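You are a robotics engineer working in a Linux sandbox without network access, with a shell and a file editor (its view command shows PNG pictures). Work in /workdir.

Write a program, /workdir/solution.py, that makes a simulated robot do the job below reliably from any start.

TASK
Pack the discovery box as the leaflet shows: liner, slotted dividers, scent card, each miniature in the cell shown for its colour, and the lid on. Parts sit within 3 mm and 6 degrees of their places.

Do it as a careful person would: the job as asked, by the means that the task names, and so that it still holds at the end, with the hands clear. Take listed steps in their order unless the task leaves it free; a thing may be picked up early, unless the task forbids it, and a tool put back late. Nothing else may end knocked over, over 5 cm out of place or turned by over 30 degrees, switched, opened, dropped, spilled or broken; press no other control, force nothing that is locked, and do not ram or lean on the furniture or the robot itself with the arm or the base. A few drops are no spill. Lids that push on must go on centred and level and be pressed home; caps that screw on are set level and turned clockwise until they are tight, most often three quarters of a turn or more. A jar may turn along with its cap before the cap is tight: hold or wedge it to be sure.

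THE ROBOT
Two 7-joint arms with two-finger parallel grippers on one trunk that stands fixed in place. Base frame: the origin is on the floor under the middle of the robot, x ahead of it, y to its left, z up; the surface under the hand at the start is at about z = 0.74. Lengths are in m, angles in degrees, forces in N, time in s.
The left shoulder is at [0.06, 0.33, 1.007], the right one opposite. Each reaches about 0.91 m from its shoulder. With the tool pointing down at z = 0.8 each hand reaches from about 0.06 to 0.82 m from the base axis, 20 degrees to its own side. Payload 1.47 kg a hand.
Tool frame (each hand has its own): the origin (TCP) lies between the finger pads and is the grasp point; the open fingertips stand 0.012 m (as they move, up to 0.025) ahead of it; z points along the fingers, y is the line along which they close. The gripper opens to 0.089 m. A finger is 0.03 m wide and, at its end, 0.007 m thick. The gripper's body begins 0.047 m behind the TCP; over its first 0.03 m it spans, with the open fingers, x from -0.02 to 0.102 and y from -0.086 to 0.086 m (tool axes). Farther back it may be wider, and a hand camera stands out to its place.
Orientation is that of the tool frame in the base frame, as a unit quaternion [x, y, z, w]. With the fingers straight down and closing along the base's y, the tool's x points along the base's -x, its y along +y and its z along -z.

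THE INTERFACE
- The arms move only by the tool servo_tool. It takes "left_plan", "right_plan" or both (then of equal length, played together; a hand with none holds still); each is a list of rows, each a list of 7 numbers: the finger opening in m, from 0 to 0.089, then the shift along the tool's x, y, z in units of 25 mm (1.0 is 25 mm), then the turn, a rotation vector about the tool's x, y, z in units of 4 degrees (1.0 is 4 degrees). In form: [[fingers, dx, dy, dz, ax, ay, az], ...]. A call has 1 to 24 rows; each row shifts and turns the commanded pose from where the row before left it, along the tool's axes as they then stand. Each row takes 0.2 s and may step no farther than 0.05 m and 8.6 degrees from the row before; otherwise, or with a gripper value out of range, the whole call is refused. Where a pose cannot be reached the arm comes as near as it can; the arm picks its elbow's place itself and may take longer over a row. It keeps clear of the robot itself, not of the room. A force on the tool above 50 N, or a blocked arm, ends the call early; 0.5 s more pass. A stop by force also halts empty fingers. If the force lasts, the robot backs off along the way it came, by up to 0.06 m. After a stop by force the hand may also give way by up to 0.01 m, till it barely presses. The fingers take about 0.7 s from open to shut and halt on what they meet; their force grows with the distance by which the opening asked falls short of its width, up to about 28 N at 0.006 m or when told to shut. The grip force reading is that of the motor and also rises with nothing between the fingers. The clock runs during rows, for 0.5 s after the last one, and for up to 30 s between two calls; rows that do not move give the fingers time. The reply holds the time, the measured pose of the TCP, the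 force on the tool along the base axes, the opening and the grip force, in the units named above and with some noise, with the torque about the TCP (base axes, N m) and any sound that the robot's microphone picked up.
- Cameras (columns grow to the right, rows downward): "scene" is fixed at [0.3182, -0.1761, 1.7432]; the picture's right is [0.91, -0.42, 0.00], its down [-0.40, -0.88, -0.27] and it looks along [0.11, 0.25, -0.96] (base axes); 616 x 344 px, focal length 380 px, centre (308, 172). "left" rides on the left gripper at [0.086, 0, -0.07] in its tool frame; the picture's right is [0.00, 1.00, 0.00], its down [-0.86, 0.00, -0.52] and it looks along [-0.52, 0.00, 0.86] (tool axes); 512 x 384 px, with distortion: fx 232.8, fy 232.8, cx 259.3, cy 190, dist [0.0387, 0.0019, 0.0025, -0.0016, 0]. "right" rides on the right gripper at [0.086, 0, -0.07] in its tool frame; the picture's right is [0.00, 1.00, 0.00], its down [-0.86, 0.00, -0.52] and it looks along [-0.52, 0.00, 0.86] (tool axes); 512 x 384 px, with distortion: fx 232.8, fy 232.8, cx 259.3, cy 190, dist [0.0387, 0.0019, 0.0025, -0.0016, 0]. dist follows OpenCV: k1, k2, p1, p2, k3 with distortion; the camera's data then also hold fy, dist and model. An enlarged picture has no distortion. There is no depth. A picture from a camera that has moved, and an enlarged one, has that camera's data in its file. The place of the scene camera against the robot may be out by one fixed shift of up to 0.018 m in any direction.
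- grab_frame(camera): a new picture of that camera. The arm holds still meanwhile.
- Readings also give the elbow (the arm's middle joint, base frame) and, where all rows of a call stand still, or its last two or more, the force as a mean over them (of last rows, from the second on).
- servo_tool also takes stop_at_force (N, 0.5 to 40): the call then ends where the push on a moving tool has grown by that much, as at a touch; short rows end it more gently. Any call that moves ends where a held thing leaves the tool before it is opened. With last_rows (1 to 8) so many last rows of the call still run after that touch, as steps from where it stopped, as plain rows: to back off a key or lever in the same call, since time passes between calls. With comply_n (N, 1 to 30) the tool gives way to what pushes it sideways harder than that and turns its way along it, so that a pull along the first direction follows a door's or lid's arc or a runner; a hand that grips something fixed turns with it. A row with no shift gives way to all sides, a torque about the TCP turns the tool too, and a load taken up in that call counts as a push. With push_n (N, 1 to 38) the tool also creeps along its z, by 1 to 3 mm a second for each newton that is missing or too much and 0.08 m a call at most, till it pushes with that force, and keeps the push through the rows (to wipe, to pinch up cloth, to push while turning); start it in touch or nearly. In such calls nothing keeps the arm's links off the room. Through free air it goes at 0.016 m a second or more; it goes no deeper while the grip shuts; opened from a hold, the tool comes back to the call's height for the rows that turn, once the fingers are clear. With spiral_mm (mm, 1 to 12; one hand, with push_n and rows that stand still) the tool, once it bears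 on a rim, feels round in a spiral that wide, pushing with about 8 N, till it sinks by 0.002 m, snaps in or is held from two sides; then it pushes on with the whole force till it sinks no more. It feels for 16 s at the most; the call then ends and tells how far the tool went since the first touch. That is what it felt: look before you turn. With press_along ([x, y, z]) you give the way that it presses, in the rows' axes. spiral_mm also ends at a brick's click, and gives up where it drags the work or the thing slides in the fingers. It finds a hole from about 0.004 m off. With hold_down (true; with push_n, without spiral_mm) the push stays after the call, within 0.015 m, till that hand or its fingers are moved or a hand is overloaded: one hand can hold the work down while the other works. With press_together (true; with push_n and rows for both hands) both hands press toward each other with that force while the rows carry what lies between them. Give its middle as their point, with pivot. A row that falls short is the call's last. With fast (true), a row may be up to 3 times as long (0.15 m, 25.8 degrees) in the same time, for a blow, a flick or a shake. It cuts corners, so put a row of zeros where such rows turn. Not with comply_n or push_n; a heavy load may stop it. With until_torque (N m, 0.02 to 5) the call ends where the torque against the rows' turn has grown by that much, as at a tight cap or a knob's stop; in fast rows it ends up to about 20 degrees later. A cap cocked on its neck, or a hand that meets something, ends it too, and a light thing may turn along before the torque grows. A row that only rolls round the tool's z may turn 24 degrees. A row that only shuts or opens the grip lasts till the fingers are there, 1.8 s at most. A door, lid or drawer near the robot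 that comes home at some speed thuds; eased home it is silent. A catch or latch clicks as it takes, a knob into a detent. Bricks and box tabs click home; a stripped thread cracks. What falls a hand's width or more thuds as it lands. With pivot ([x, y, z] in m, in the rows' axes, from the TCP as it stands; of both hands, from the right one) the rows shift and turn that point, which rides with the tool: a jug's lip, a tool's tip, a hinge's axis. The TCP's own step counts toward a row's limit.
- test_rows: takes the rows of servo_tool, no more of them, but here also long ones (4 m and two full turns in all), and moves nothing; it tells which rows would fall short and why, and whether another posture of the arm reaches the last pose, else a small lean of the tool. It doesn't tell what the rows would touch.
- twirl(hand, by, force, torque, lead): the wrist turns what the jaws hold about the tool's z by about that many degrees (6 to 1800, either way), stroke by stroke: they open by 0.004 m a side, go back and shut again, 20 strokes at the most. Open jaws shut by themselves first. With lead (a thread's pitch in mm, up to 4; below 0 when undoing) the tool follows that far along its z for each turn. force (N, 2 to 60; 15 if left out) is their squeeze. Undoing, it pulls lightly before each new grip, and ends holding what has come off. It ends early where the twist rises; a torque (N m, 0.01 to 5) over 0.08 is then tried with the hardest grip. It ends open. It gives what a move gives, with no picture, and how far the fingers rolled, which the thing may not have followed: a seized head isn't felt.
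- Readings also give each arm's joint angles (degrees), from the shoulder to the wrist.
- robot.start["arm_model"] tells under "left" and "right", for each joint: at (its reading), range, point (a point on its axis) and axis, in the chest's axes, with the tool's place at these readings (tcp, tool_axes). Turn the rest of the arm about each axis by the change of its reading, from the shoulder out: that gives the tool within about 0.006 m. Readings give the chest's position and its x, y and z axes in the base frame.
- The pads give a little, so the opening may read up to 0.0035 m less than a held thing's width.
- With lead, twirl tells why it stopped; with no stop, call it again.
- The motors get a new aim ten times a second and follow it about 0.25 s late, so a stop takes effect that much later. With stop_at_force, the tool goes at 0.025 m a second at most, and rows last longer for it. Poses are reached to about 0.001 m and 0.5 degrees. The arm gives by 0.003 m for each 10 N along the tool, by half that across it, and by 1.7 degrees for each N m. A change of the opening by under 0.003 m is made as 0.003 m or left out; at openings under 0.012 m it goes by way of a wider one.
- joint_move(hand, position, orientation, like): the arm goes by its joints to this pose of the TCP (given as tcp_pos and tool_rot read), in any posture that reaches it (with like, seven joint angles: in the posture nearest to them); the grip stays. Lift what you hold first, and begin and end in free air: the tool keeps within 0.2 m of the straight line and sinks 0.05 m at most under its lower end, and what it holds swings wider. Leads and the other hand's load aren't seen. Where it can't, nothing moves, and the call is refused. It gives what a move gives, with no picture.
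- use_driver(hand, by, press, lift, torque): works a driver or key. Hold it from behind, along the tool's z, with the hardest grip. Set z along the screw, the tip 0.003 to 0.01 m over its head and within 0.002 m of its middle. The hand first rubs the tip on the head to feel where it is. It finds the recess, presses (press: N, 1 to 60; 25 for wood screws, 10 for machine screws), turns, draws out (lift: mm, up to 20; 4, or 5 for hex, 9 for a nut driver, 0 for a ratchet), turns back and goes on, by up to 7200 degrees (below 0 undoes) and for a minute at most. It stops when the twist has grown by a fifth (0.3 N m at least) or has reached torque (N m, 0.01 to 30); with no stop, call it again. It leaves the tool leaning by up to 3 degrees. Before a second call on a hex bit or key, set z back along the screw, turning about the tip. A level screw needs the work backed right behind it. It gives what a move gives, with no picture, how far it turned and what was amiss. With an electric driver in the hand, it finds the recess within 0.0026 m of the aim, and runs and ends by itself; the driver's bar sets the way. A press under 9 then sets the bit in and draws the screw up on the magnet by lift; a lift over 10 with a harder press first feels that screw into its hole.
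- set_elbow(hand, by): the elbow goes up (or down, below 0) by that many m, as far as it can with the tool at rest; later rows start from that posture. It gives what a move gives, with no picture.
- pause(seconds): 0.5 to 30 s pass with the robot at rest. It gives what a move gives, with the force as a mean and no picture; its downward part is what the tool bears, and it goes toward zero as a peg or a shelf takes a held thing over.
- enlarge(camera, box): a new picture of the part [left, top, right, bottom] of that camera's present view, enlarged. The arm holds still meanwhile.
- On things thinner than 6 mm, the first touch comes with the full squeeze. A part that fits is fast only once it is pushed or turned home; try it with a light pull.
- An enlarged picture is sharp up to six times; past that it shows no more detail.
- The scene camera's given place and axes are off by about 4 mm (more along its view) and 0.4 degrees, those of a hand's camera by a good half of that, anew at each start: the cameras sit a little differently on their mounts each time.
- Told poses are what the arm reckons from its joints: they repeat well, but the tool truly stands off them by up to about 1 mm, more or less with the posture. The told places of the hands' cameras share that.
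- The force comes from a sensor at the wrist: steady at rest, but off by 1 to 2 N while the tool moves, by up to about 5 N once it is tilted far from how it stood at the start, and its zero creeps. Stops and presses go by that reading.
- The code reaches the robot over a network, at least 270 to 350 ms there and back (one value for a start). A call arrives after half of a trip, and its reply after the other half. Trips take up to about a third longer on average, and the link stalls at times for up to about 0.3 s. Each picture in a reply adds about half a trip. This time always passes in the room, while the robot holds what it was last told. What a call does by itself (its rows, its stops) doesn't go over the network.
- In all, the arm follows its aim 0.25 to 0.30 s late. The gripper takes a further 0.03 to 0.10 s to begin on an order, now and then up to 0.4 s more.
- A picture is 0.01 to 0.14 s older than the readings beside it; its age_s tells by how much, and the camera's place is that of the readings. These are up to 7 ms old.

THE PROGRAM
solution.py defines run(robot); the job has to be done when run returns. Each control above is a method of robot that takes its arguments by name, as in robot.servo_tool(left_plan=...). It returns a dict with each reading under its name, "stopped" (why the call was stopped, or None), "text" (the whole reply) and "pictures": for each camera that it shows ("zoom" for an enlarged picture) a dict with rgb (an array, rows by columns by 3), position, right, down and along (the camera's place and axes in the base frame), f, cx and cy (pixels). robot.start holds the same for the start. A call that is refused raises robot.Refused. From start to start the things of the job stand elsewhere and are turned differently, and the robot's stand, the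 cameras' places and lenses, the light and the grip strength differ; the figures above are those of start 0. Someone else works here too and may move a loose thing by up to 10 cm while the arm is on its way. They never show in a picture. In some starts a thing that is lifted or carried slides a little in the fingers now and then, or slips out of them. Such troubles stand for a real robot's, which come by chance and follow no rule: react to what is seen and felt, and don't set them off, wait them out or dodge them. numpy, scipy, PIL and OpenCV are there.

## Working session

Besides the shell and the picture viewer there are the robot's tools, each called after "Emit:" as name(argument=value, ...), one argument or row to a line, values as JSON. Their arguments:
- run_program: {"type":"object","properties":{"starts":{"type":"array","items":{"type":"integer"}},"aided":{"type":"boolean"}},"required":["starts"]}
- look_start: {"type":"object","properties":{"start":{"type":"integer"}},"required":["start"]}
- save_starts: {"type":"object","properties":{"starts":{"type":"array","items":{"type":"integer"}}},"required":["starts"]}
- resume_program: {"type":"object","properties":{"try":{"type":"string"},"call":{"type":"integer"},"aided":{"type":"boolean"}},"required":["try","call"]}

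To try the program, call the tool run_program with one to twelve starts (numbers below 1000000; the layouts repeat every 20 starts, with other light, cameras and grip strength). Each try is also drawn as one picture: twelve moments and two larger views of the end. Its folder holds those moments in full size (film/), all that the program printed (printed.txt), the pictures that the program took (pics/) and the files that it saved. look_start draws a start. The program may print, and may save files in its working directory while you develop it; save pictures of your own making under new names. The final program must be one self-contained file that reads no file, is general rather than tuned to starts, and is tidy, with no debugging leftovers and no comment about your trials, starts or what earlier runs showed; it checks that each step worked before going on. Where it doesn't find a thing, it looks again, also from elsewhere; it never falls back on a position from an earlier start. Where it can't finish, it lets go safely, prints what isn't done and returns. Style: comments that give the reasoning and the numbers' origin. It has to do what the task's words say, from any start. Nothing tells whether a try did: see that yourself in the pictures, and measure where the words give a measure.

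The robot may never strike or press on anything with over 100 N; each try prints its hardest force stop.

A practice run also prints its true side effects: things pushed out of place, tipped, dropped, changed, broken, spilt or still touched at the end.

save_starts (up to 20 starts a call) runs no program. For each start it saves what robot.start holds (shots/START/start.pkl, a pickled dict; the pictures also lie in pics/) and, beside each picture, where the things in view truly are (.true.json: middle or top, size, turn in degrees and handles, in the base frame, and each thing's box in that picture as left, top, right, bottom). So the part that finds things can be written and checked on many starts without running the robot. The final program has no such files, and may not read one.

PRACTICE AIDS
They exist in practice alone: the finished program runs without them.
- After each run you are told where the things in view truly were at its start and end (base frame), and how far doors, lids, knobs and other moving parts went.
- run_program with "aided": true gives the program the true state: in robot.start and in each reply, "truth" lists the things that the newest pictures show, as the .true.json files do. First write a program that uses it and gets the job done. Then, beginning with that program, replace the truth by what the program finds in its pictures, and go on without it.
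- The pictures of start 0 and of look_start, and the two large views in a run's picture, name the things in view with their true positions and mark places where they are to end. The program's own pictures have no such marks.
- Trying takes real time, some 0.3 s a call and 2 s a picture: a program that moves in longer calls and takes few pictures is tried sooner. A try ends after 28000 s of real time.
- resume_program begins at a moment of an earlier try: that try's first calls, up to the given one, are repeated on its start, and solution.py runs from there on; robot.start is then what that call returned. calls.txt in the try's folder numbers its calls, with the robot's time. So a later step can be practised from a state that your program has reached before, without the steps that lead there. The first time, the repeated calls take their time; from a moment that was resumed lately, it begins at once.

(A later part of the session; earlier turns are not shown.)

View /workdir/v/m_scene0.jpg

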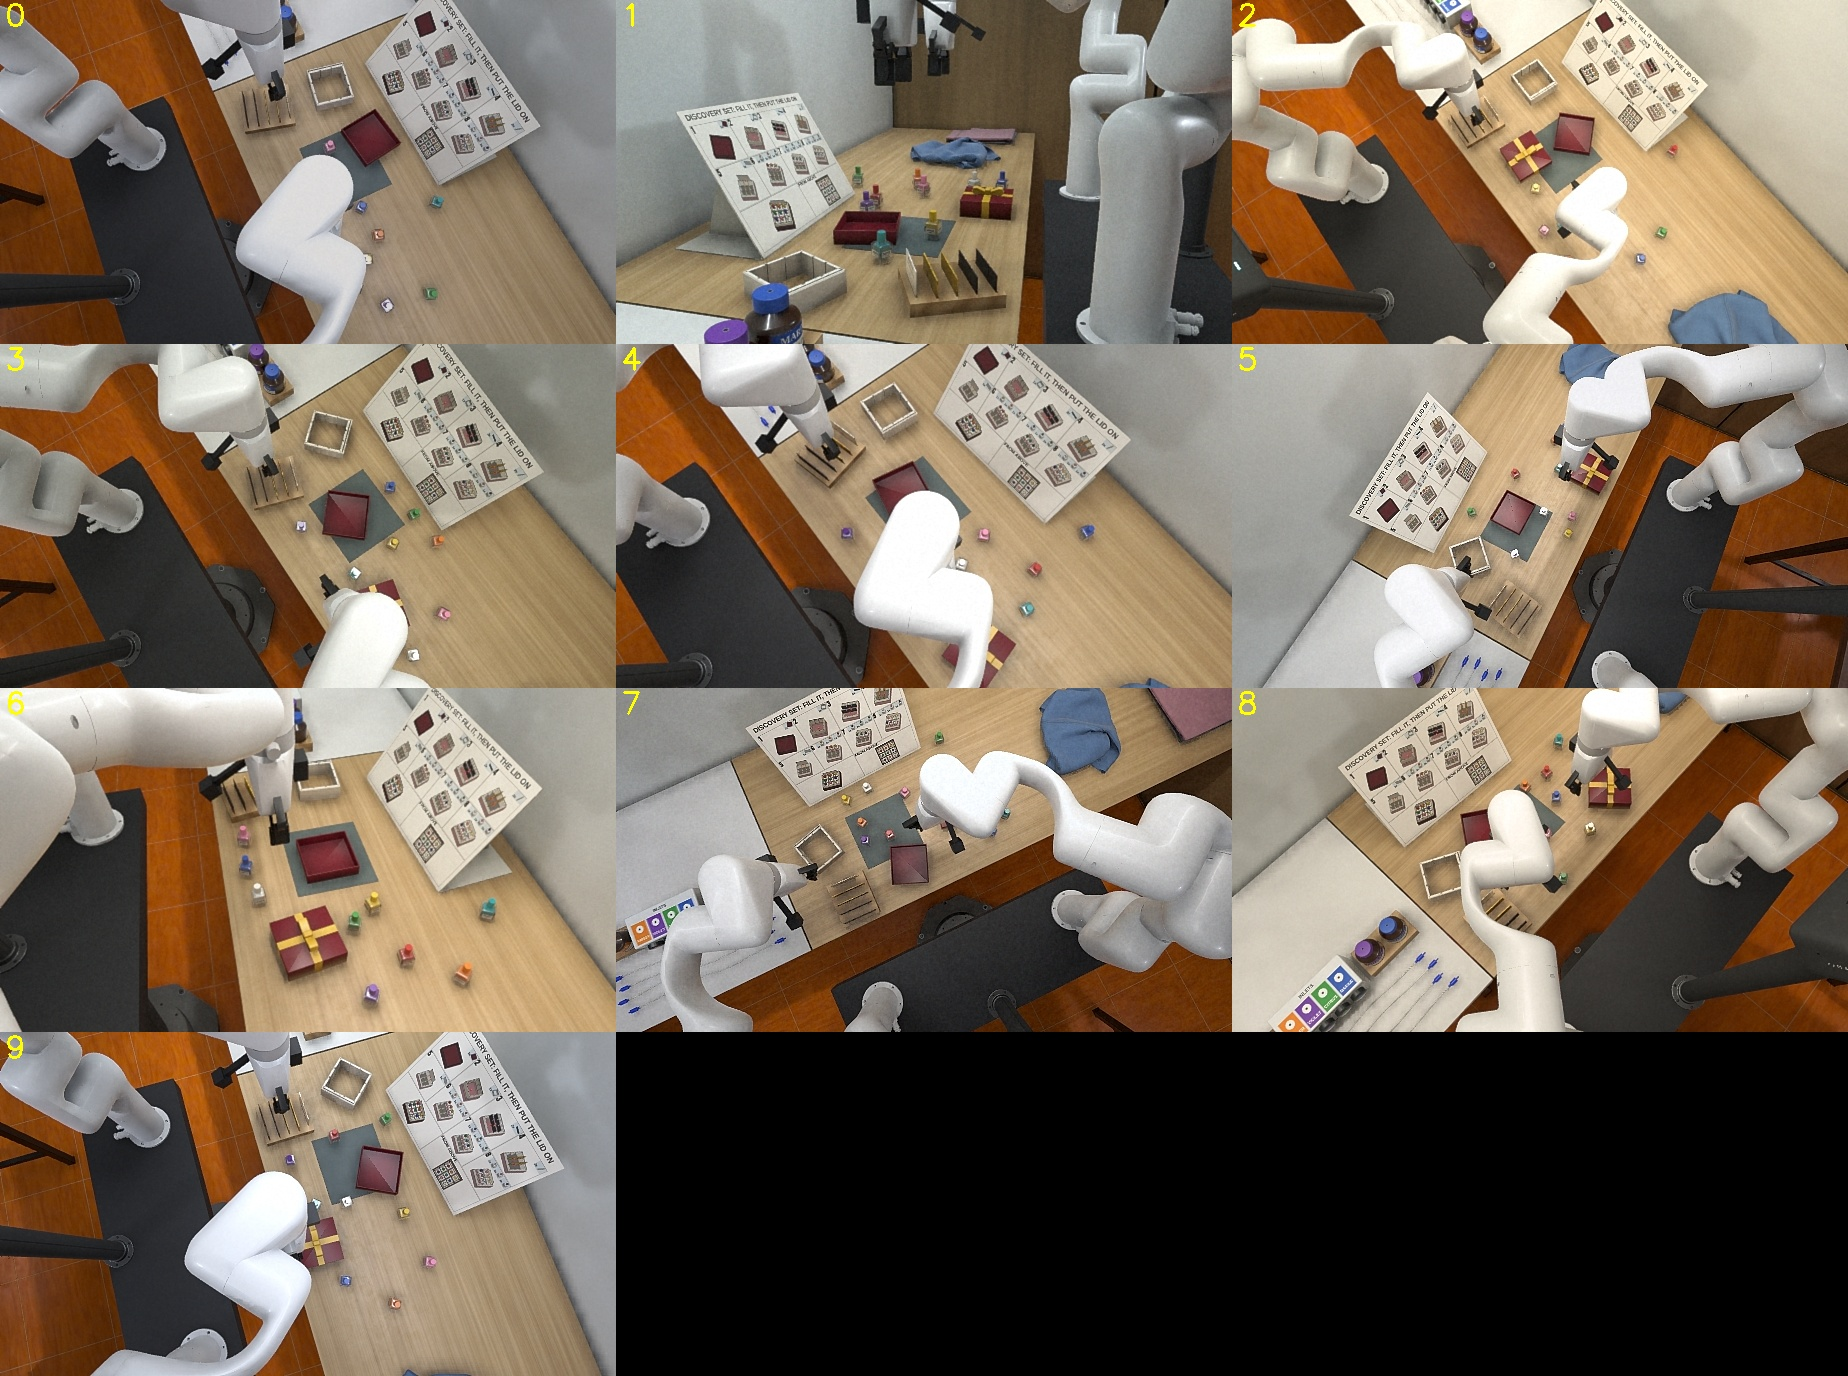

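View /workdir/v/m_scene1.jpg

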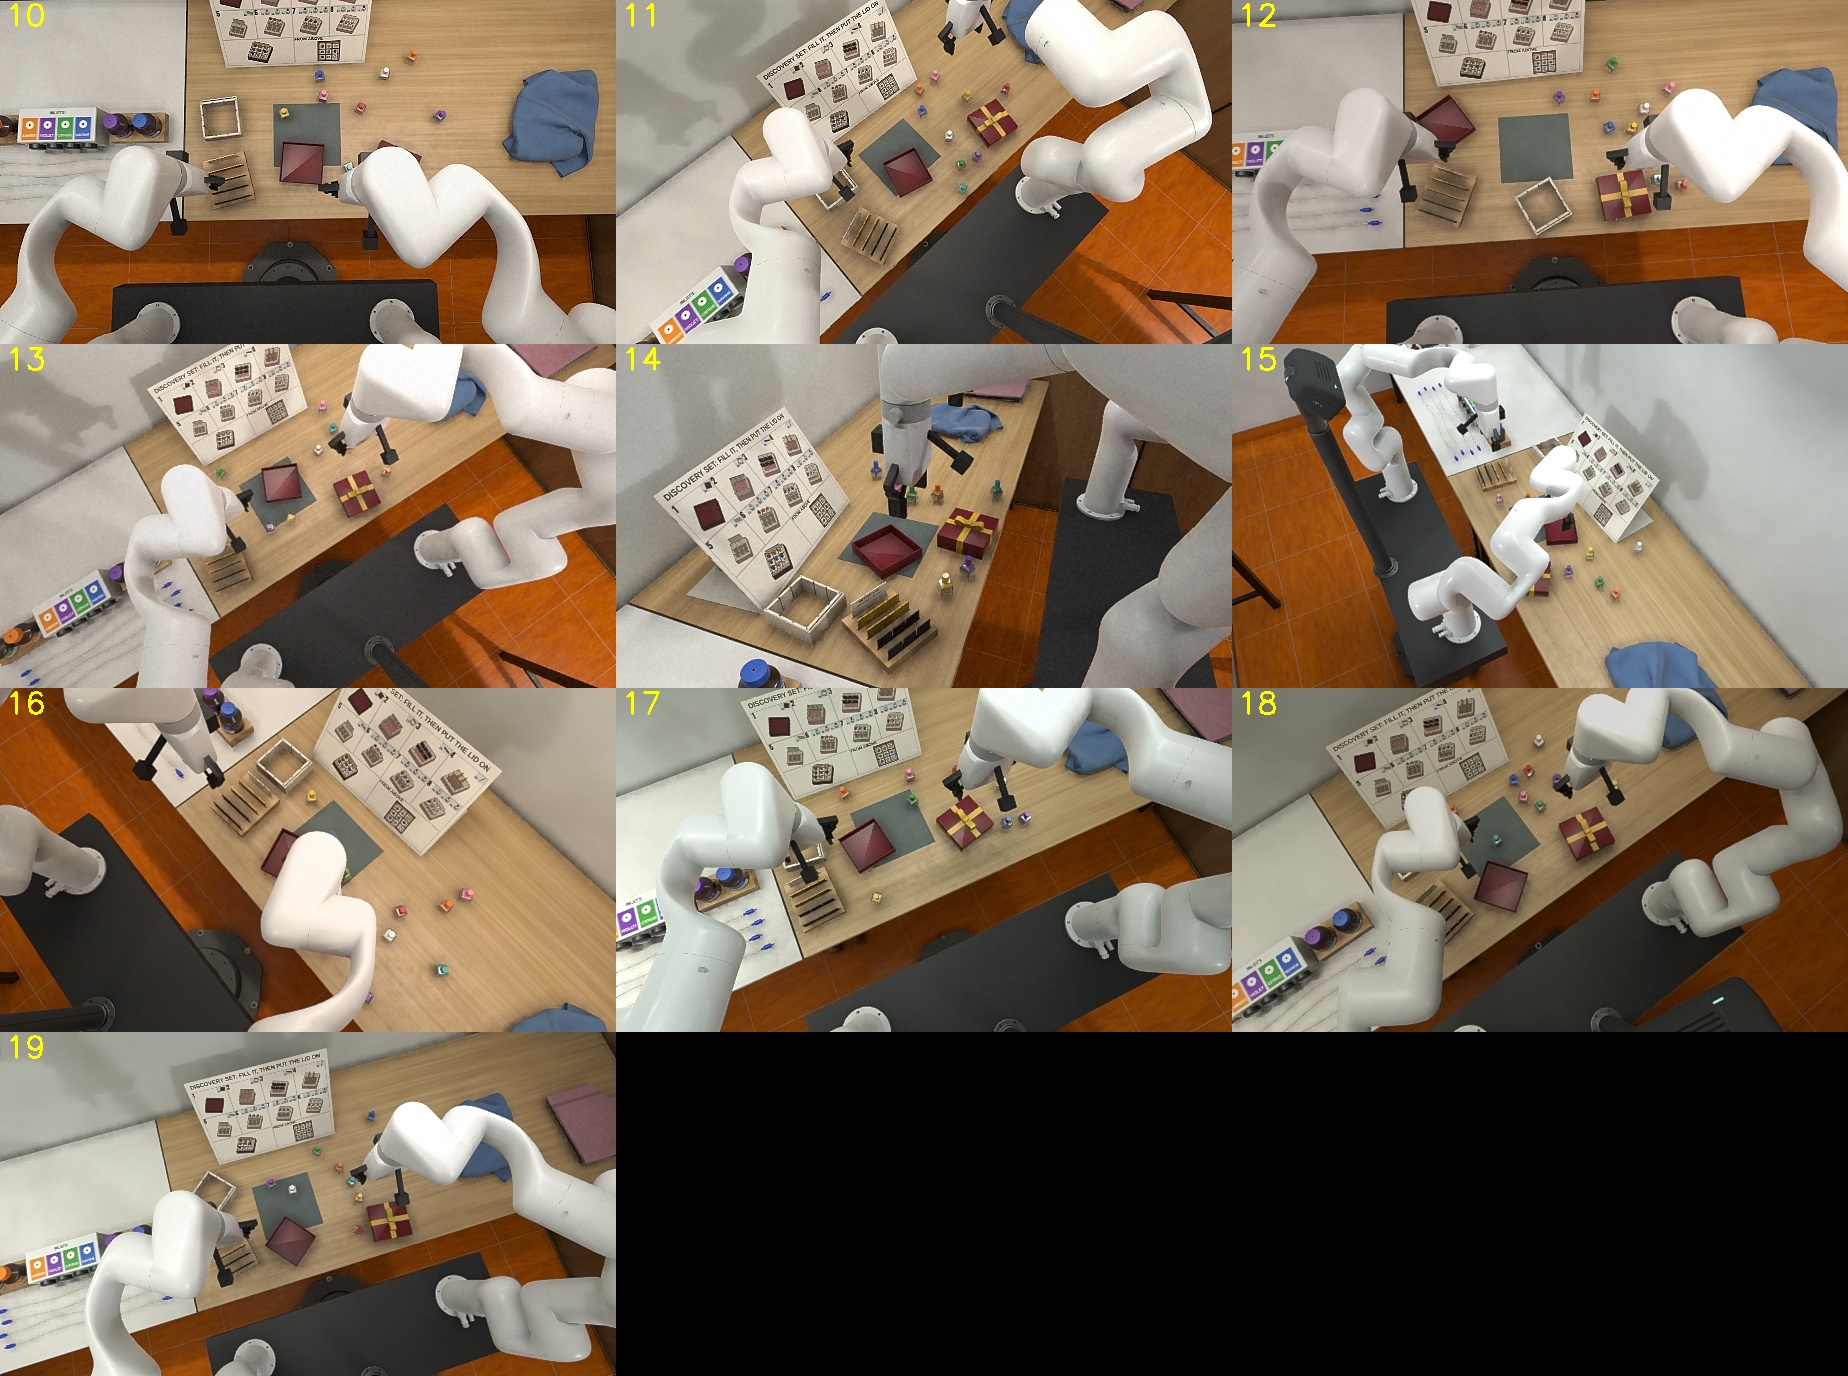

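View /workdir/v/m_right0.jpg

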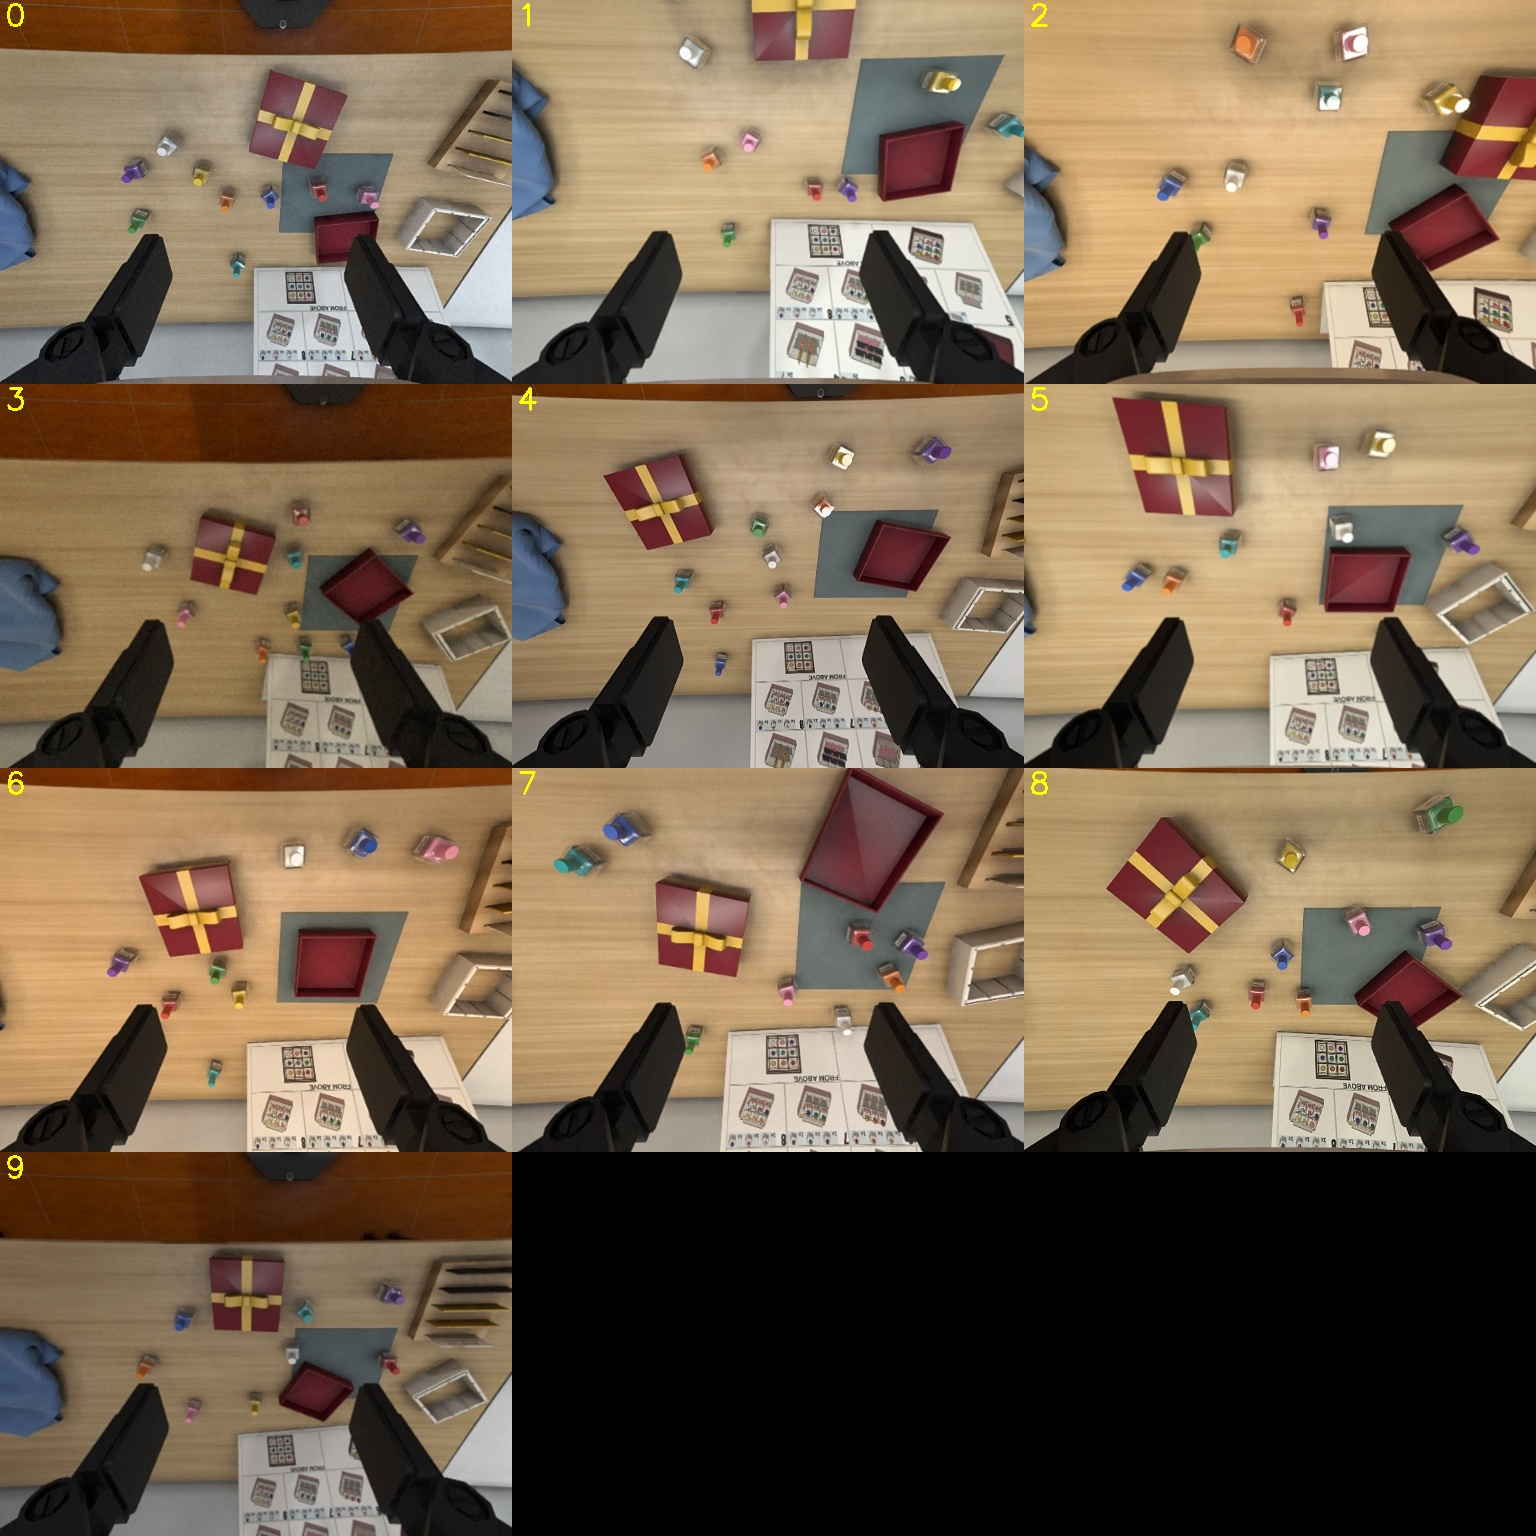

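```bash
cd /workdir; cat > lib0.py <<'E'
import numpy as np, cv2, pickle
from scipy.spatial.transform import Rotation as Rot

def down(yaw, pitch=0.0):
    """tool pointing down; yaw 0: tool x along -x. pitch>0: tool z leans toward the tool's +x (camera looks more straight down)"""
    return Rot.from_euler('z', yaw, degrees=True) * Rot.from_quat([0,1,0,0]) * Rot.from_euler('y', pitch, degrees=True)

class Bot:
    def __init__(s, robot):
        s.r=robot; s.last=robot.start; s.grip={'left':0.0888,'right':0.0888}; s.n=0
    def pose(s,h):
        return np.array(s.last[h+'_tcp_pos']), Rot.from_quat(s.last[h+'_tool_rot'])
    def rows(s,h,p,R,g=None,step=0.04,turn=7.0,start=None,n=None):
        p0,R0=start or s.pose(h)
        g=s.grip[h] if g is None else g
        rv=(R0.inv()*R).as_rotvec()
        n=n or int(max(1,np.ceil(np.linalg.norm(p-p0)/step),np.ceil(np.degrees(np.linalg.norm(rv))/turn)))
        out=[]
        for i in range(n):
            Ri=R0*Rot.from_rotvec(rv*i/n)
            out.append([g]+list(Ri.inv().apply((p-p0)/n)/0.025)+list(np.degrees(rv)/n/4))
        return [[float(x) for x in r] for r in out]
    def servo(s,h,rows,**kw):
        for i in range(0,len(rows),24):
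            s.last=s.r.servo_tool(**{h+'_plan':rows[i:i+24]},**kw)
            s.grip[h]=rows[i:i+24][-1][0]
            if s.last['stopped']: print('stopped',s.last['stopped']); break
        return s.last
    def move(s,h,p,R,g=None,**kw):
        p=np.array(p,float)
        mk={k:kw.pop(k) for k in ('step','turn') if k in kw}
        s.servo(h,s.rows(h,p,R,g,**mk),**kw)
        q,Q=s.pose(h)
        print(h,'move',np.round(p,4),'err',np.round((q-p)*1000,1),np.round(np.degrees((Q*R.inv()).as_rotvec()),2),'F',s.last[h+'_contact_force'],'gap',s.last[h+'_finger_gap'],'t',s.last['time'])
        return s.last
    def camat(s,h,target,dist,yaw,pitch):
        R=down(yaw,pitch)
        al=R.apply([-0.52,0,0.854])
        c=np.array(target)-al*dist
        return s.move(h,c-R.apply([0.086,0,-0.07]),R)
    def save(s,rep,key,name):
        pic=rep['pictures'][key]
        cv2.imwrite(name+'.png',pic['rgb'][:,:,::-1])
        pickle.dump({'pic':pic,'truth':rep.get('truth')},open(name+'.pkl','wb'))
        return pic
def project(pic,P):
    d=np.atleast_2d(P)-pic['position']
    x=d@pic['right']/(d@pic['along']); y=d@pic['down']/(d@pic['along'])
    if 'dist' in pic:
        k1,k2,p1,p2,k3=pic['dist']; r=x*x+y*y; f=1+k1*r+k2*r*r+k3*r**3
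        x,y=x*f+2*p1*x*y+p2*(r+2*x*x), y*f+p1*(r+2*y*y)+2*p2*x*y
    return np.c_[x*pic['f']+pic['cx'],y*pic.get('fy',pic['f'])+pic['cy']]
E
cat lib0.py > solution.py; cat >> solution.py <<'E'
def run(robot):
    b=Bot(robot)
    T={t['name']:t for t in robot.start['truth']} if isinstance(robot.start['truth'],list) else robot.start['truth']
    print(robot.start['truth'])
    r=b.move('right',[0.5,-0.25,1.05],down(0))
    print(r['text']); print(r.keys(), r['pictures'].keys())
    b.move('left',[0.62,0.08,1.02],down(0,-20))
    r=robot.grab_frame(camera='left'); print(r['text']); print(r.keys())
    b.save(r,'left','leaf0')
    for i,bx in enumerate([[130,60,390,255],[130,150,390,345]]):
        r=robot.enlarge(camera='left',box=bx); print(r['text']); p=b.save(r,'zoom',f'leafz{i}'); print({k:(v if k!='rgb' else v.shape) for k,v in p.items()})
E
```

```text
(no output)
```

Emit:
run_program(
  starts=[6],
  aided=true,
)

```text
start 6: the program ran to its end; ended at 7 s after 5 calls; force stops 0; side effects: none; picture: runs/003_start6/film.png
truly, at the start (base frame, m): discovery box middle [0.594, 0.088, 0.757], turned 90.0 degrees; grooved liner middle [0.636, 0.358, 0.76], turned -3.0 degrees; black divider middle [0.394, 0.328, 0.77], turned -81.0 degrees; yellow divider middle [0.454, 0.338, 0.77], turned -81.0 degrees; black divider middle [0.424, 0.333, 0.77], turned -81.0 degrees; yellow divider middle [0.483, 0.342, 0.77], turned -81.0 degrees; scent card middle [0.513, 0.347, 0.773], turned -81.0 degrees; red miniature middle [0.677, -0.201, 0.768], turned -3.0 degrees; orange miniature middle [0.769, -0.263, 0.768], turned -139.0 degrees; yellow miniature middle [0.654, -0.07, 0.768], turned 9.0 degrees; green miniature middle [0.601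, -0.106, 0.768], turned -23.0 degrees; teal miniature middle [0.885, -0.141, 0.768], turned -30.0 degrees; blue miniature middle [0.406, 0.095, 0.768], turned -27.0 degrees; purple miniature middle [0.585, -0.263, 0.768], turned 150.0 degrees; pink miniature middle [0.414, 0.188, 0.768], turned 159.0 degrees; white miniature middle [0.42, 0.01, 0.768], turned -176.0 degrees
truly, at the end (base frame, m): discovery box middle [0.594, 0.088, 0.757], turned 90.0 degrees; grooved liner middle [0.636, 0.358, 0.76], turned -3.0 degrees; red miniature middle [0.677, -0.201, 0.768], turned -3.0 degrees; orange miniature middle [0.769, -0.263, 0.768], turned -139.0 degrees; yellow miniature middle [0.654, -0.07, 0.768], turned 9.0 degrees; green miniature middle [0.601, -0.106, 0.768], turned -23.0 degrees; teal miniature middle [0.885, -0.141, 0.768], turned -30.0 degrees; blue miniature middle [0.406, 0.095, 0.768], turned -27.0 degrees; purple miniature middle [0.585, -0.263, 0.768], turned 150.0 degrees; white miniature middle [0.42, 0.01, 0.768], turned -176.0 degrees; ribboned lid middle [0.497, -0.126, 0.769], turned -83.0 degrees; discovery box leaflet middle [0.893, 0.154, 0.873], turned -86.0 degrees; divider rack middle [0.454, 0.338, 0.751], turned -81.0 degrees
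, 0.768], 'size': [0.029, 0.029, 0.056], 'yaw': 150.0, 'tilt': 0, 'foot_top_z': [0.74, 0.796]}, {'name': 'pink miniature', 'centre': [0.414, 0.188, 0.768], 'size': [0.029, 0.029, 0.056], 'yaw': 159.0, 'tilt': 0, 'foot_top_z': [0.74, 0.796]}, {'name': 'white miniature', 'centre': [0.42, 0.01, 0.768], 'size': [0.029, 0.029, 0.056], 'yaw': -176.0, 'tilt': 0, 'foot_top_z': [0.74, 0.796]}]
right move [ 0.5  -0.25  1.05] err [ 0.  -0.5  0.6] [0.11 0.   0.11] F [0.6, 0.2, -0.1] gap 0.0888 t 2.0
time: 2.0
left_tcp_pos: [0.448, 0.2903, 1.0161]
left_tool_rot: [0.0, 1.0, 0.0, 0.0]
left_contact_force: [-0.1, -0.3, 0.5]
left_torque: [0.04, -0.01, 0.0]
left_finger_gap: 0.0888
left_grasp_force: 0.1
left_joint angles: [33.5, -18.7, -24.3, 126.0, -8.0, 71.3, -167.1]
left_elbow: [0.031, 0.3752, 1.3]
right_tcp_pos: [0.5, -0.2505, 1.0506]
right_tool_rot: [-0.001, 1.0, 0.001, 0.0]
right_contact_force: [0.6, 0.2, -0.1]
right_torque: [-0.04, 0.08, 0.0]
right_finger_gap: 0.0888
right_grasp_force: 0.0
right_joint angles: [14.8, -6.3, -4.3, 110.1, -0.4, 76.1, -169.5]
right_elbow: [0.0801, -0.329, 1.3041]
right joints allow a turn about the tool's z of: [340.0, 0.0]
chest position: [-0.0001, -0.0, 1.0067]
chest axes: [[1.0, 0.0, 0.0], [0.0, 1.0, 0.0], [0.0, 0.0, 1.0]]
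dict_keys(['stopped', 'text', 'time', 'left_tcp_pos', 'left_tool_rot', 'left_contact_force', 'left_torque', 'left_finger_gap', 'left_grasp_force', 'left_joint angles', 'left_elbow', 'right_tcp_pos', 'right_tool_rot', 'right_contact_force', 'right_torque', 'right_finger_gap', 'right_grasp_force', 'right_joint angles', 'right_elbow', "right joints allow a turn about the tool's z of", 'chest position', 'chest axes', 'truth', 'pictures']) dict_keys([])
left move [0.62 0.08 1.02] err [-0.7  1.4 -0.1] [-0.13 -0.04  0.09] F [0.0, 0.1, 0.6] gap 0.0888 t 5.2
taken
dict_keys(['stopped', 'text', 'taken', 'truth', 'pictures'])
1.98 times; it has an f, cx and cy of its own
{'position': array([0.5156, 0.0808, 1.0576]), 'right': array([-0.0037,  1.    , -0.0035]), 'down': array([0.628 , 0.005 , 0.7782]), 'along': array([ 7.782e-01,  7.000e-04, -6.280e-01]), 'f': 461.7, 'cx': 254.0, 'cy': 255.7, 'age_s': 0.031, 'rgb': (384, 512, 3)}
1.99 times; it has an f, cx and cy of its own
{'position': array([0.5156, 0.0808, 1.0575]), 'right': array([-0.0037,  1.    , -0.0034]), 'down': array([0.6281, 0.005 , 0.7782]), 'along': array([ 7.782e-01,  7.000e-04, -6.281e-01]), 'f': 464.0, 'cx': 253.9, 'cy': 80.5, 'age_s': 0.028, 'rgb': (384, 512, 3)}
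```

```bash
cd /workdir; ls -R runs/003_start6; cat runs/003_start6/calls.txt; cd runs/003_start6; python3 -c "
import cv2,numpy as np,glob
f=sorted(glob.glob('**/leaf*.png',recursive=True)); print(f)
cv2.imwrite('/workdir/v/a.png',np.hstack([cv2.imread(x) for x in f]))"
```

```text
runs/003_start6:
calls.txt
film
film.png
leaf0.pkl
leaf0.png
leafz0.pkl
leafz0.png
leafz1.pkl
leafz1.png
pics
printed.txt
solution.py

runs/003_start6/film:
00_0s.png
01_0s.png
02_0s.png
03_5s.png
04_5s.png
05_5s.png
06_5s.png
07_5s.png
08_5s.png
09_7s.png
10_7s.png
11_7s.png

runs/003_start6/pics:
000_left.json
000_left.png
000_right.json
000_right.png
000_scene.json
000_scene.png
004_left.json
004_left.png
005_zoom.json
005_zoom.png
006_zoom.json
006_zoom.png
1 2.0 s servo_tool
2 5.2 s servo_tool
3 5.5 s grab_frame
4 6.1 s enlarge
5 6.7 s enlarge
['leaf0.png', 'leafz0.png', 'leafz1.png']
```

View /workdir/v/a.png

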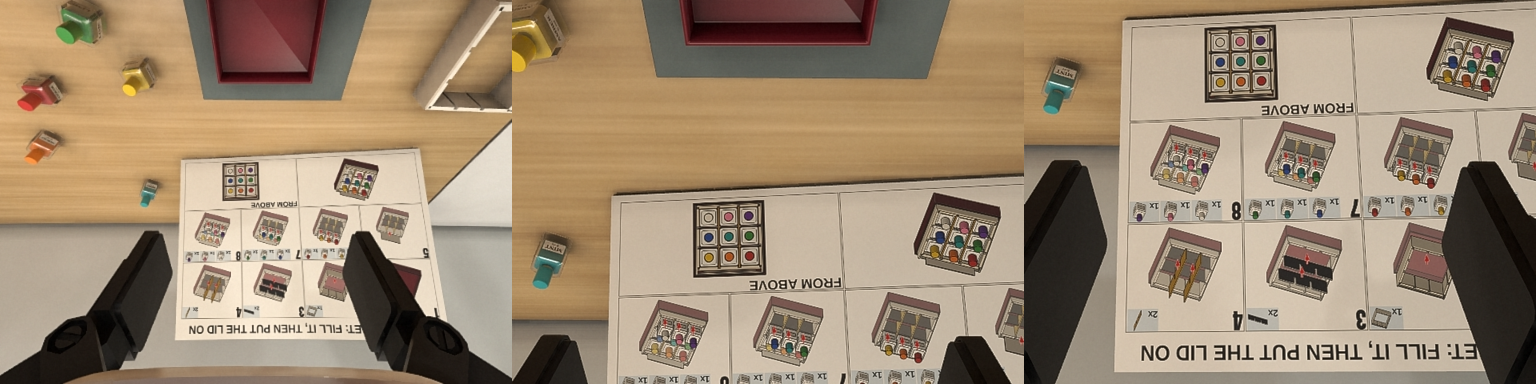

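View /workdir/runs/003_start6/film.png

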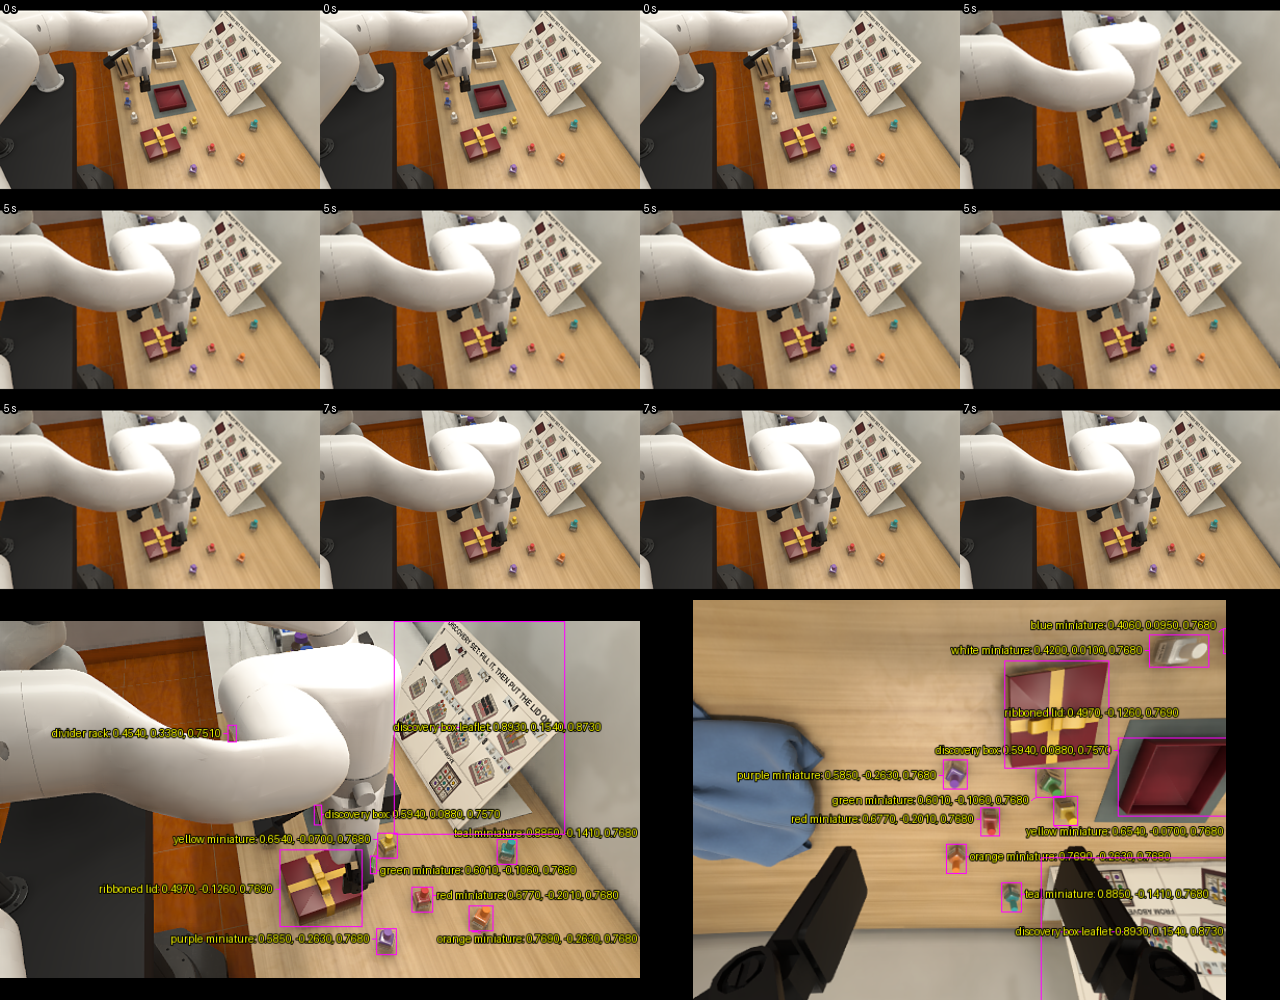

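```bash
cd /workdir; cat lib0.py > solution.py; cat >> solution.py <<'E'
def zoomat(b,h,P,half,name):
    r=b.r.grab_frame(camera=h) if b.pic is None else None
    if r: b.pic=r['pictures'][h]
    u,v=project(b.pic,P)[0]
    d=np.linalg.norm(np.array(P)-b.pic['position'])
    w=half/d*233
    bx=[int(max(0,u-w)),int(max(0,v-w*.75)),int(min(512,u+w)),int(min(384,v+w*.75))]
    r=b.r.enlarge(camera=h,box=bx); b.save(r,'zoom',name); print(name,r['text'])
    return r
def run(robot):
    b=Bot(robot)
    r=b.move('right',[0.45,-0.4,1.05],down(0))
    b.move('left',[0.68,0.15,1.08],down(0,-35))
    r=robot.grab_frame(camera='left'); b.save(r,'left','leaf0')
    for t in r['truth']:
        if 'mini' not in t['name']: print(t)
    for j in range(3):
      for i in range(3):
        r=robot.enlarge(camera='left',box=[150+i*75,60+j*60,150+i*75+90,60+j*60+68]); b.save(r,'zoom',f'leafz{j}{i}')
    b.move('left',[0.55,0.25,1.0],down(0,0))
    b.camat('left',[0.636,0.358,0.76],0.27,0,0); b.pic=None
    zoomat(b,'left',[0.636,0.358,0.76],0.1,'p_liner0')
    b.camat('left',[0.636,0.358,0.76],0.27,0,25); b.pic=None
    zoomat(b,'left',[0.636,0.358,0.76],0.1,'p_liner1')
    b.camat('left',[0.454,0.338,0.76],0.27,0,0); b.pic=None
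    r=zoomat(b,'left',[0.454,0.338,0.76],0.1,'p_rack0')
    for t in r['truth']:
        if 'mini' not in t['name']: print(t)
    b.move('left',[0.45,0.3,1.0],down(0,0))
    b.camat('left',[0.594,0.088,0.757],0.27,0,0); b.pic=None
    zoomat(b,'left',[0.594,0.088,0.757],0.1,'p_box0')
    b.move('left',[0.45,0.35,1.05],down(0,0))
    b.camat('right',[0.497,-0.126,0.769],0.27,0,0); b.pic=None
    r=zoomat(b,'right',[0.497,-0.126,0.769],0.1,'p_lid0')
    for t in r['truth']:
        if 'mini' not in t['name']: print(t)
    zoomat(b,'right',[0.601,-0.106,0.768],0.06,'p_mini0')
E
```

```text
(no output)
```

Emit:
run_program(
  starts=[6],
  aided=true,
)

```text
start 6: the program ran to its end; ended at 38 s after 31 calls; force stops 0; side effects: none; picture: runs/004_start6/film.png
truly, at the start (base frame, m): discovery box middle [0.594, 0.088, 0.757], turned 90.0 degrees; grooved liner middle [0.636, 0.358, 0.76], turned -3.0 degrees; black divider middle [0.394, 0.328, 0.77], turned -81.0 degrees; yellow divider middle [0.454, 0.338, 0.77], turned -81.0 degrees; black divider middle [0.424, 0.333, 0.77], turned -81.0 degrees; yellow divider middle [0.483, 0.342, 0.77], turned -81.0 degrees; scent card middle [0.513, 0.347, 0.773], turned -81.0 degrees; red miniature middle [0.677, -0.201, 0.768], turned -3.0 degrees; orange miniature middle [0.769, -0.263, 0.768], turned -139.0 degrees; yellow miniature middle [0.654, -0.07, 0.768], turned 9.0 degrees; green miniature middle [0.601, -0.106, 0.768], turned -23.0 degrees; teal miniature middle [0.885, -0.141, 0.768], turned -30.0 degrees; blue miniature middle [0.406, 0.095, 0.768], turned -27.0 degrees; purple miniature middle [0.585, -0.263, 0.768], turned 150.0 degrees; pink miniature middle [0.414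, 0.188, 0.768], turned 159.0 degrees; white miniature middle [0.42, 0.01, 0.768], turned -176.0 degrees
truly, at the end (base frame, m): discovery box middle [0.594, 0.088, 0.757], turned 90.0 degrees; grooved liner middle [0.636, 0.358, 0.76], turned -3.0 degrees; yellow divider middle [0.454, 0.338, 0.77], turned -81.0 degrees; black divider middle [0.424, 0.333, 0.77], turned -81.0 degrees; yellow divider middle [0.483, 0.342, 0.77], turned -81.0 degrees; scent card middle [0.513, 0.347, 0.773], turned -81.0 degrees; red miniature middle [0.677, -0.201, 0.768], turned -3.0 degrees; orange miniature middle [0.769, -0.263, 0.768], turned -139.0 degrees; yellow miniature middle [0.654, -0.07, 0.768], turned 9.0 degrees; green miniature middle [0.601, -0.106, 0.768], turned -23.0 degrees; teal miniature middle [0.885, -0.141, 0.768], turned -30.0 degrees; blue miniature middle [0.406, 0.095, 0.768], turned -27.0 degrees; purple miniature middle [0.585, -0.263, 0.768], turned 150.0 degrees; pink miniature middle [0.414, 0.188, 0.768], turned 159.0 degrees; white miniature middle [0.42, 0.01, 0.768], turned -176.0 degrees; ribboned lid middle [0.497, -0.126, 0.769], turned -83.0 degrees
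aw': 90.0, 'tilt': 0, 'foot_top_z': [0.742, 0.772]}
{'name': 'grooved liner', 'centre': [0.636, 0.358, 0.76], 'size': [0.109, 0.115, 0.04], 'yaw': -3.0, 'tilt': 0, 'foot_top_z': [0.74, 0.78]}
{'name': 'black divider', 'centre': [0.394, 0.328, 0.77], 'size': [0.102, 0.002, 0.036], 'yaw': -81.0, 'tilt': 0, 'foot_top_z': [0.752, 0.788]}
{'name': 'yellow divider', 'centre': [0.454, 0.338, 0.77], 'size': [0.102, 0.002, 0.036], 'yaw': -81.0, 'tilt': 0, 'foot_top_z': [0.752, 0.788]}
{'name': 'black divider', 'centre': [0.424, 0.333, 0.77], 'size': [0.102, 0.002, 0.036], 'yaw': -81.0, 'tilt': 0, 'foot_top_z': [0.752, 0.788]}
{'name': 'yellow divider', 'centre': [0.483, 0.342, 0.77], 'size': [0.102, 0.002, 0.036], 'yaw': -81.0, 'tilt': 0, 'foot_top_z': [0.752, 0.788]}
{'name': 'scent card', 'centre': [0.513, 0.347, 0.773], 'size': [0.085, 0.001, 0.058], 'yaw': -81.0, 'tilt': 0, 'foot_top_z': [0.744, 0.802]}
left move [0.45 0.3  1.  ] err [ 0.7  0.  -0.6] [-0.23  0.11  0.  ] F [-0.3, 0.2, 0.5] gap 0.0888 t 25.9
left move [0.5396 0.088  0.9176] err [-0.1 -0.1 -0.6] [0.   0.34 0.  ] F [-0.3, 0.3, 0.2] gap 0.0888 t 28.4
p_box0 2.98 times; it has an f, cx and cy of its own
left move [0.45 0.35 1.05] err [ 0.5 -0.3 -0.2] [ 0.   -0.34 -0.11] F [-0.4, 0.2, 0.3] gap 0.0888 t 33.0
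right move [ 0.4426 -0.126   0.9296] err [ 0.2 -1.   0.2] [0. 0. 0.] F [-0.2, -0.4, 0.3] gap 0.0888 t 36.4
p_lid0 2.98 times; it has an f, cx and cy of its own
{'name': 'discovery box', 'centre': [0.594, 0.088, 0.757], 'size': [0.117, 0.123, 0.03], 'yaw': 90.0, 'tilt': 0, 'foot_top_z': [0.742, 0.772]}
{'name': 'grooved liner', 'centre': [0.636, 0.358, 0.76], 'size': [0.109, 0.115, 0.04], 'yaw': -3.0, 'tilt': 0, 'foot_top_z': [0.74, 0.78]}
{'name': 'black divider', 'centre': [0.394, 0.328, 0.77], 'size': [0.102, 0.002, 0.036], 'yaw': -81.0, 'tilt': 0, 'foot_top_z': [0.752, 0.788]}
{'name': 'yellow divider', 'centre': [0.454, 0.338, 0.77], 'size': [0.102, 0.002, 0.036], 'yaw': -81.0, 'tilt': 0, 'foot_top_z': [0.752, 0.788]}
{'name': 'black divider', 'centre': [0.424, 0.333, 0.77], 'size': [0.102, 0.002, 0.036], 'yaw': -81.0, 'tilt': 0, 'foot_top_z': [0.752, 0.788]}
{'name': 'yellow divider', 'centre': [0.483, 0.342, 0.77], 'size': [0.102, 0.002, 0.036], 'yaw': -81.0, 'tilt': 0, 'foot_top_z': [0.752, 0.788]}
{'name': 'scent card', 'centre': [0.513, 0.347, 0.773], 'size': [0.085, 0.001, 0.058], 'yaw': -81.0, 'tilt': 0, 'foot_top_z': [0.744, 0.802]}
p_mini0 6.18 times; it has an f, cx and cy of its own
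```

```bash
cd /workdir; cat > mt.py <<'E'
import sys,cv2,numpy as np
# mt.py out ncols [rot] files...
out=sys.argv[1]; n=int(sys.argv[2]); fs=sys.argv[3:]; rot=False; sc=1
if fs[0]=='rot': rot=True; fs=fs[1:]
if fs[0].startswith('x'): sc=float(fs[0][1:]); fs=fs[1:]
ims=[cv2.imread(f) for f in fs]
if rot: ims=[i[::-1,::-1].copy() for i in ims]
if sc!=1: ims=[cv2.resize(i,None,fx=sc,fy=sc,interpolation=cv2.INTER_AREA if sc<1 else cv2.INTER_CUBIC) for i in ims]
for i,f in zip(ims,fs): cv2.putText(i,f.split('/')[-1][:-4],(3,12),0,0.45,(0,255,255),1)
h=max(i.shape[0] for i in ims); w=max(i.shape[1] for i in ims)
ims=[cv2.copyMakeBorder(i,0,h-i.shape[0],0,w-i.shape[1],0) for i in ims]
while len(ims)%n: ims.append(np.zeros_like(ims[0]))
cv2.imwrite(out,np.vstack([np.hstack(ims[i:i+n]) for i in range(0,len(ims),n)]))
E
cd runs/004_start6; head -c 2500 printed.txt; python3 ../../mt.py ../../v/a.png 3 rot $(ls -r leafz*.png); python3 ../../mt.py ../../v/b.png 3 rot p_*.png
```

```text
right move [ 0.45 -0.4   1.05] err [0.5 0.3 0.2] [0.11 0.   0.11] F [0.6, -0.3, 0.1] gap 0.0888 t 2.8
left move [0.68 0.15 1.08] err [0.1 0.1 0.5] [0.07 0.2  0.14] F [0.1, 0.2, 0.1] gap 0.0888 t 5.2
{'name': 'discovery box', 'centre': [0.594, 0.088, 0.757], 'size': [0.117, 0.123, 0.03], 'yaw': 90.0, 'tilt': 0, 'foot_top_z': [0.742, 0.772]}
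{'name': 'grooved liner', 'centre': [0.636, 0.358, 0.76], 'size': [0.109, 0.115, 0.04], 'yaw': -3.0, 'tilt': 0, 'foot_top_z': [0.74, 0.78]}
{'name': 'black divider', 'centre': [0.394, 0.328, 0.77], 'size': [0.102, 0.002, 0.036], 'yaw': -81.0, 'tilt': 0, 'foot_top_z': [0.752, 0.788]}
{'name': 'yellow divider', 'centre': [0.454, 0.338, 0.77], 'size': [0.102, 0.002, 0.036], 'yaw': -81.0, 'tilt': 0, 'foot_top_z': [0.752, 0.788]}
{'name': 'black divider', 'centre': [0.424, 0.333, 0.77], 'size': [0.102, 0.002, 0.036], 'yaw': -81.0, 'tilt': 0, 'foot_top_z': [0.752, 0.788]}
{'name': 'yellow divider', 'centre': [0.483, 0.342, 0.77], 'size': [0.102, 0.002, 0.036], 'yaw': -81.0, 'tilt': 0, 'foot_top_z': [0.752, 0.788]}
{'name': 'scent card', 'centre': [0.513, 0.347, 0.773], 'size': [0.085, 0.001, 0.058], 'yaw': -81.0, 'tilt': 0, 'foot_top_z': [0.744, 0.802]}
left move [0.55 0.25 1.  ] err [-0.1 -0.2 -0.3] [-0.23 -0.34 -0.23] F [-0.3, 0.1, 0.8] gap 0.0888 t 13.1
left move [0.5816 0.358  0.9206] err [ 0.3  0.9 -0.5] [ 0.11  0.   -0.11] F [-0.2, 0.8, 0.6] gap 0.0888 t 15.7
p_liner0 2.96 times; it has an f, cx and cy of its own
left move [0.6546 0.358  0.9285] err [-5.   0.8  0.5] [ 0.05 -1.57  0.22] F [-0.2, -0.3, -0.1] gap 0.0888 t 19.3
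p_liner1 2.96 times; it has an f, cx and cy of its own
left move [0.3996 0.338  0.9206] err [-0.3  0.1  0.6] [ 0.23 -0.23  0.  ] F [-0.4, 0.3, 0.5] gap 0.0888 t 23.1
p_rack0 2.98 times; it has an f, cx and cy of its own
{'name': 'discovery box', 'centre': [0.594, 0.088, 0.757], 'size': [0.117, 0.123, 0.03], 'yaw': 90.0, 'tilt': 0, 'foot_top_z': [0.742, 0.772]}
{'name': 'grooved liner', 'centre': [0.636, 0.358, 0.76], 'size': [0.109, 0.115, 0.04], 'yaw': -3.0, 'tilt': 0, 'foot_top_z': [0.74, 0.78]}
{'name': 'black divider', 'centre': [0.394, 0.328, 0.77], 'size': [0.102, 0.002, 0.036], 'yaw': -81.0, 'tilt': 0, 'foot_top_z': [0.752, 0.788]}
{'name': 'yellow divider', 'centre': [0.454, 0.338, 0.77], 'size': [0.102, 0.002, 0.036], 'yaw': -81.0, 'tilt': 0, 'foot_top_z': [0.752, 0.788]}
{'name': 'black divider', 'centre': [0.424, 0.333, 0.77], 'size': [0.102, 0.002, 0.036], 'yaw': -81.0, 'tilt': 0, 'foot_to
```

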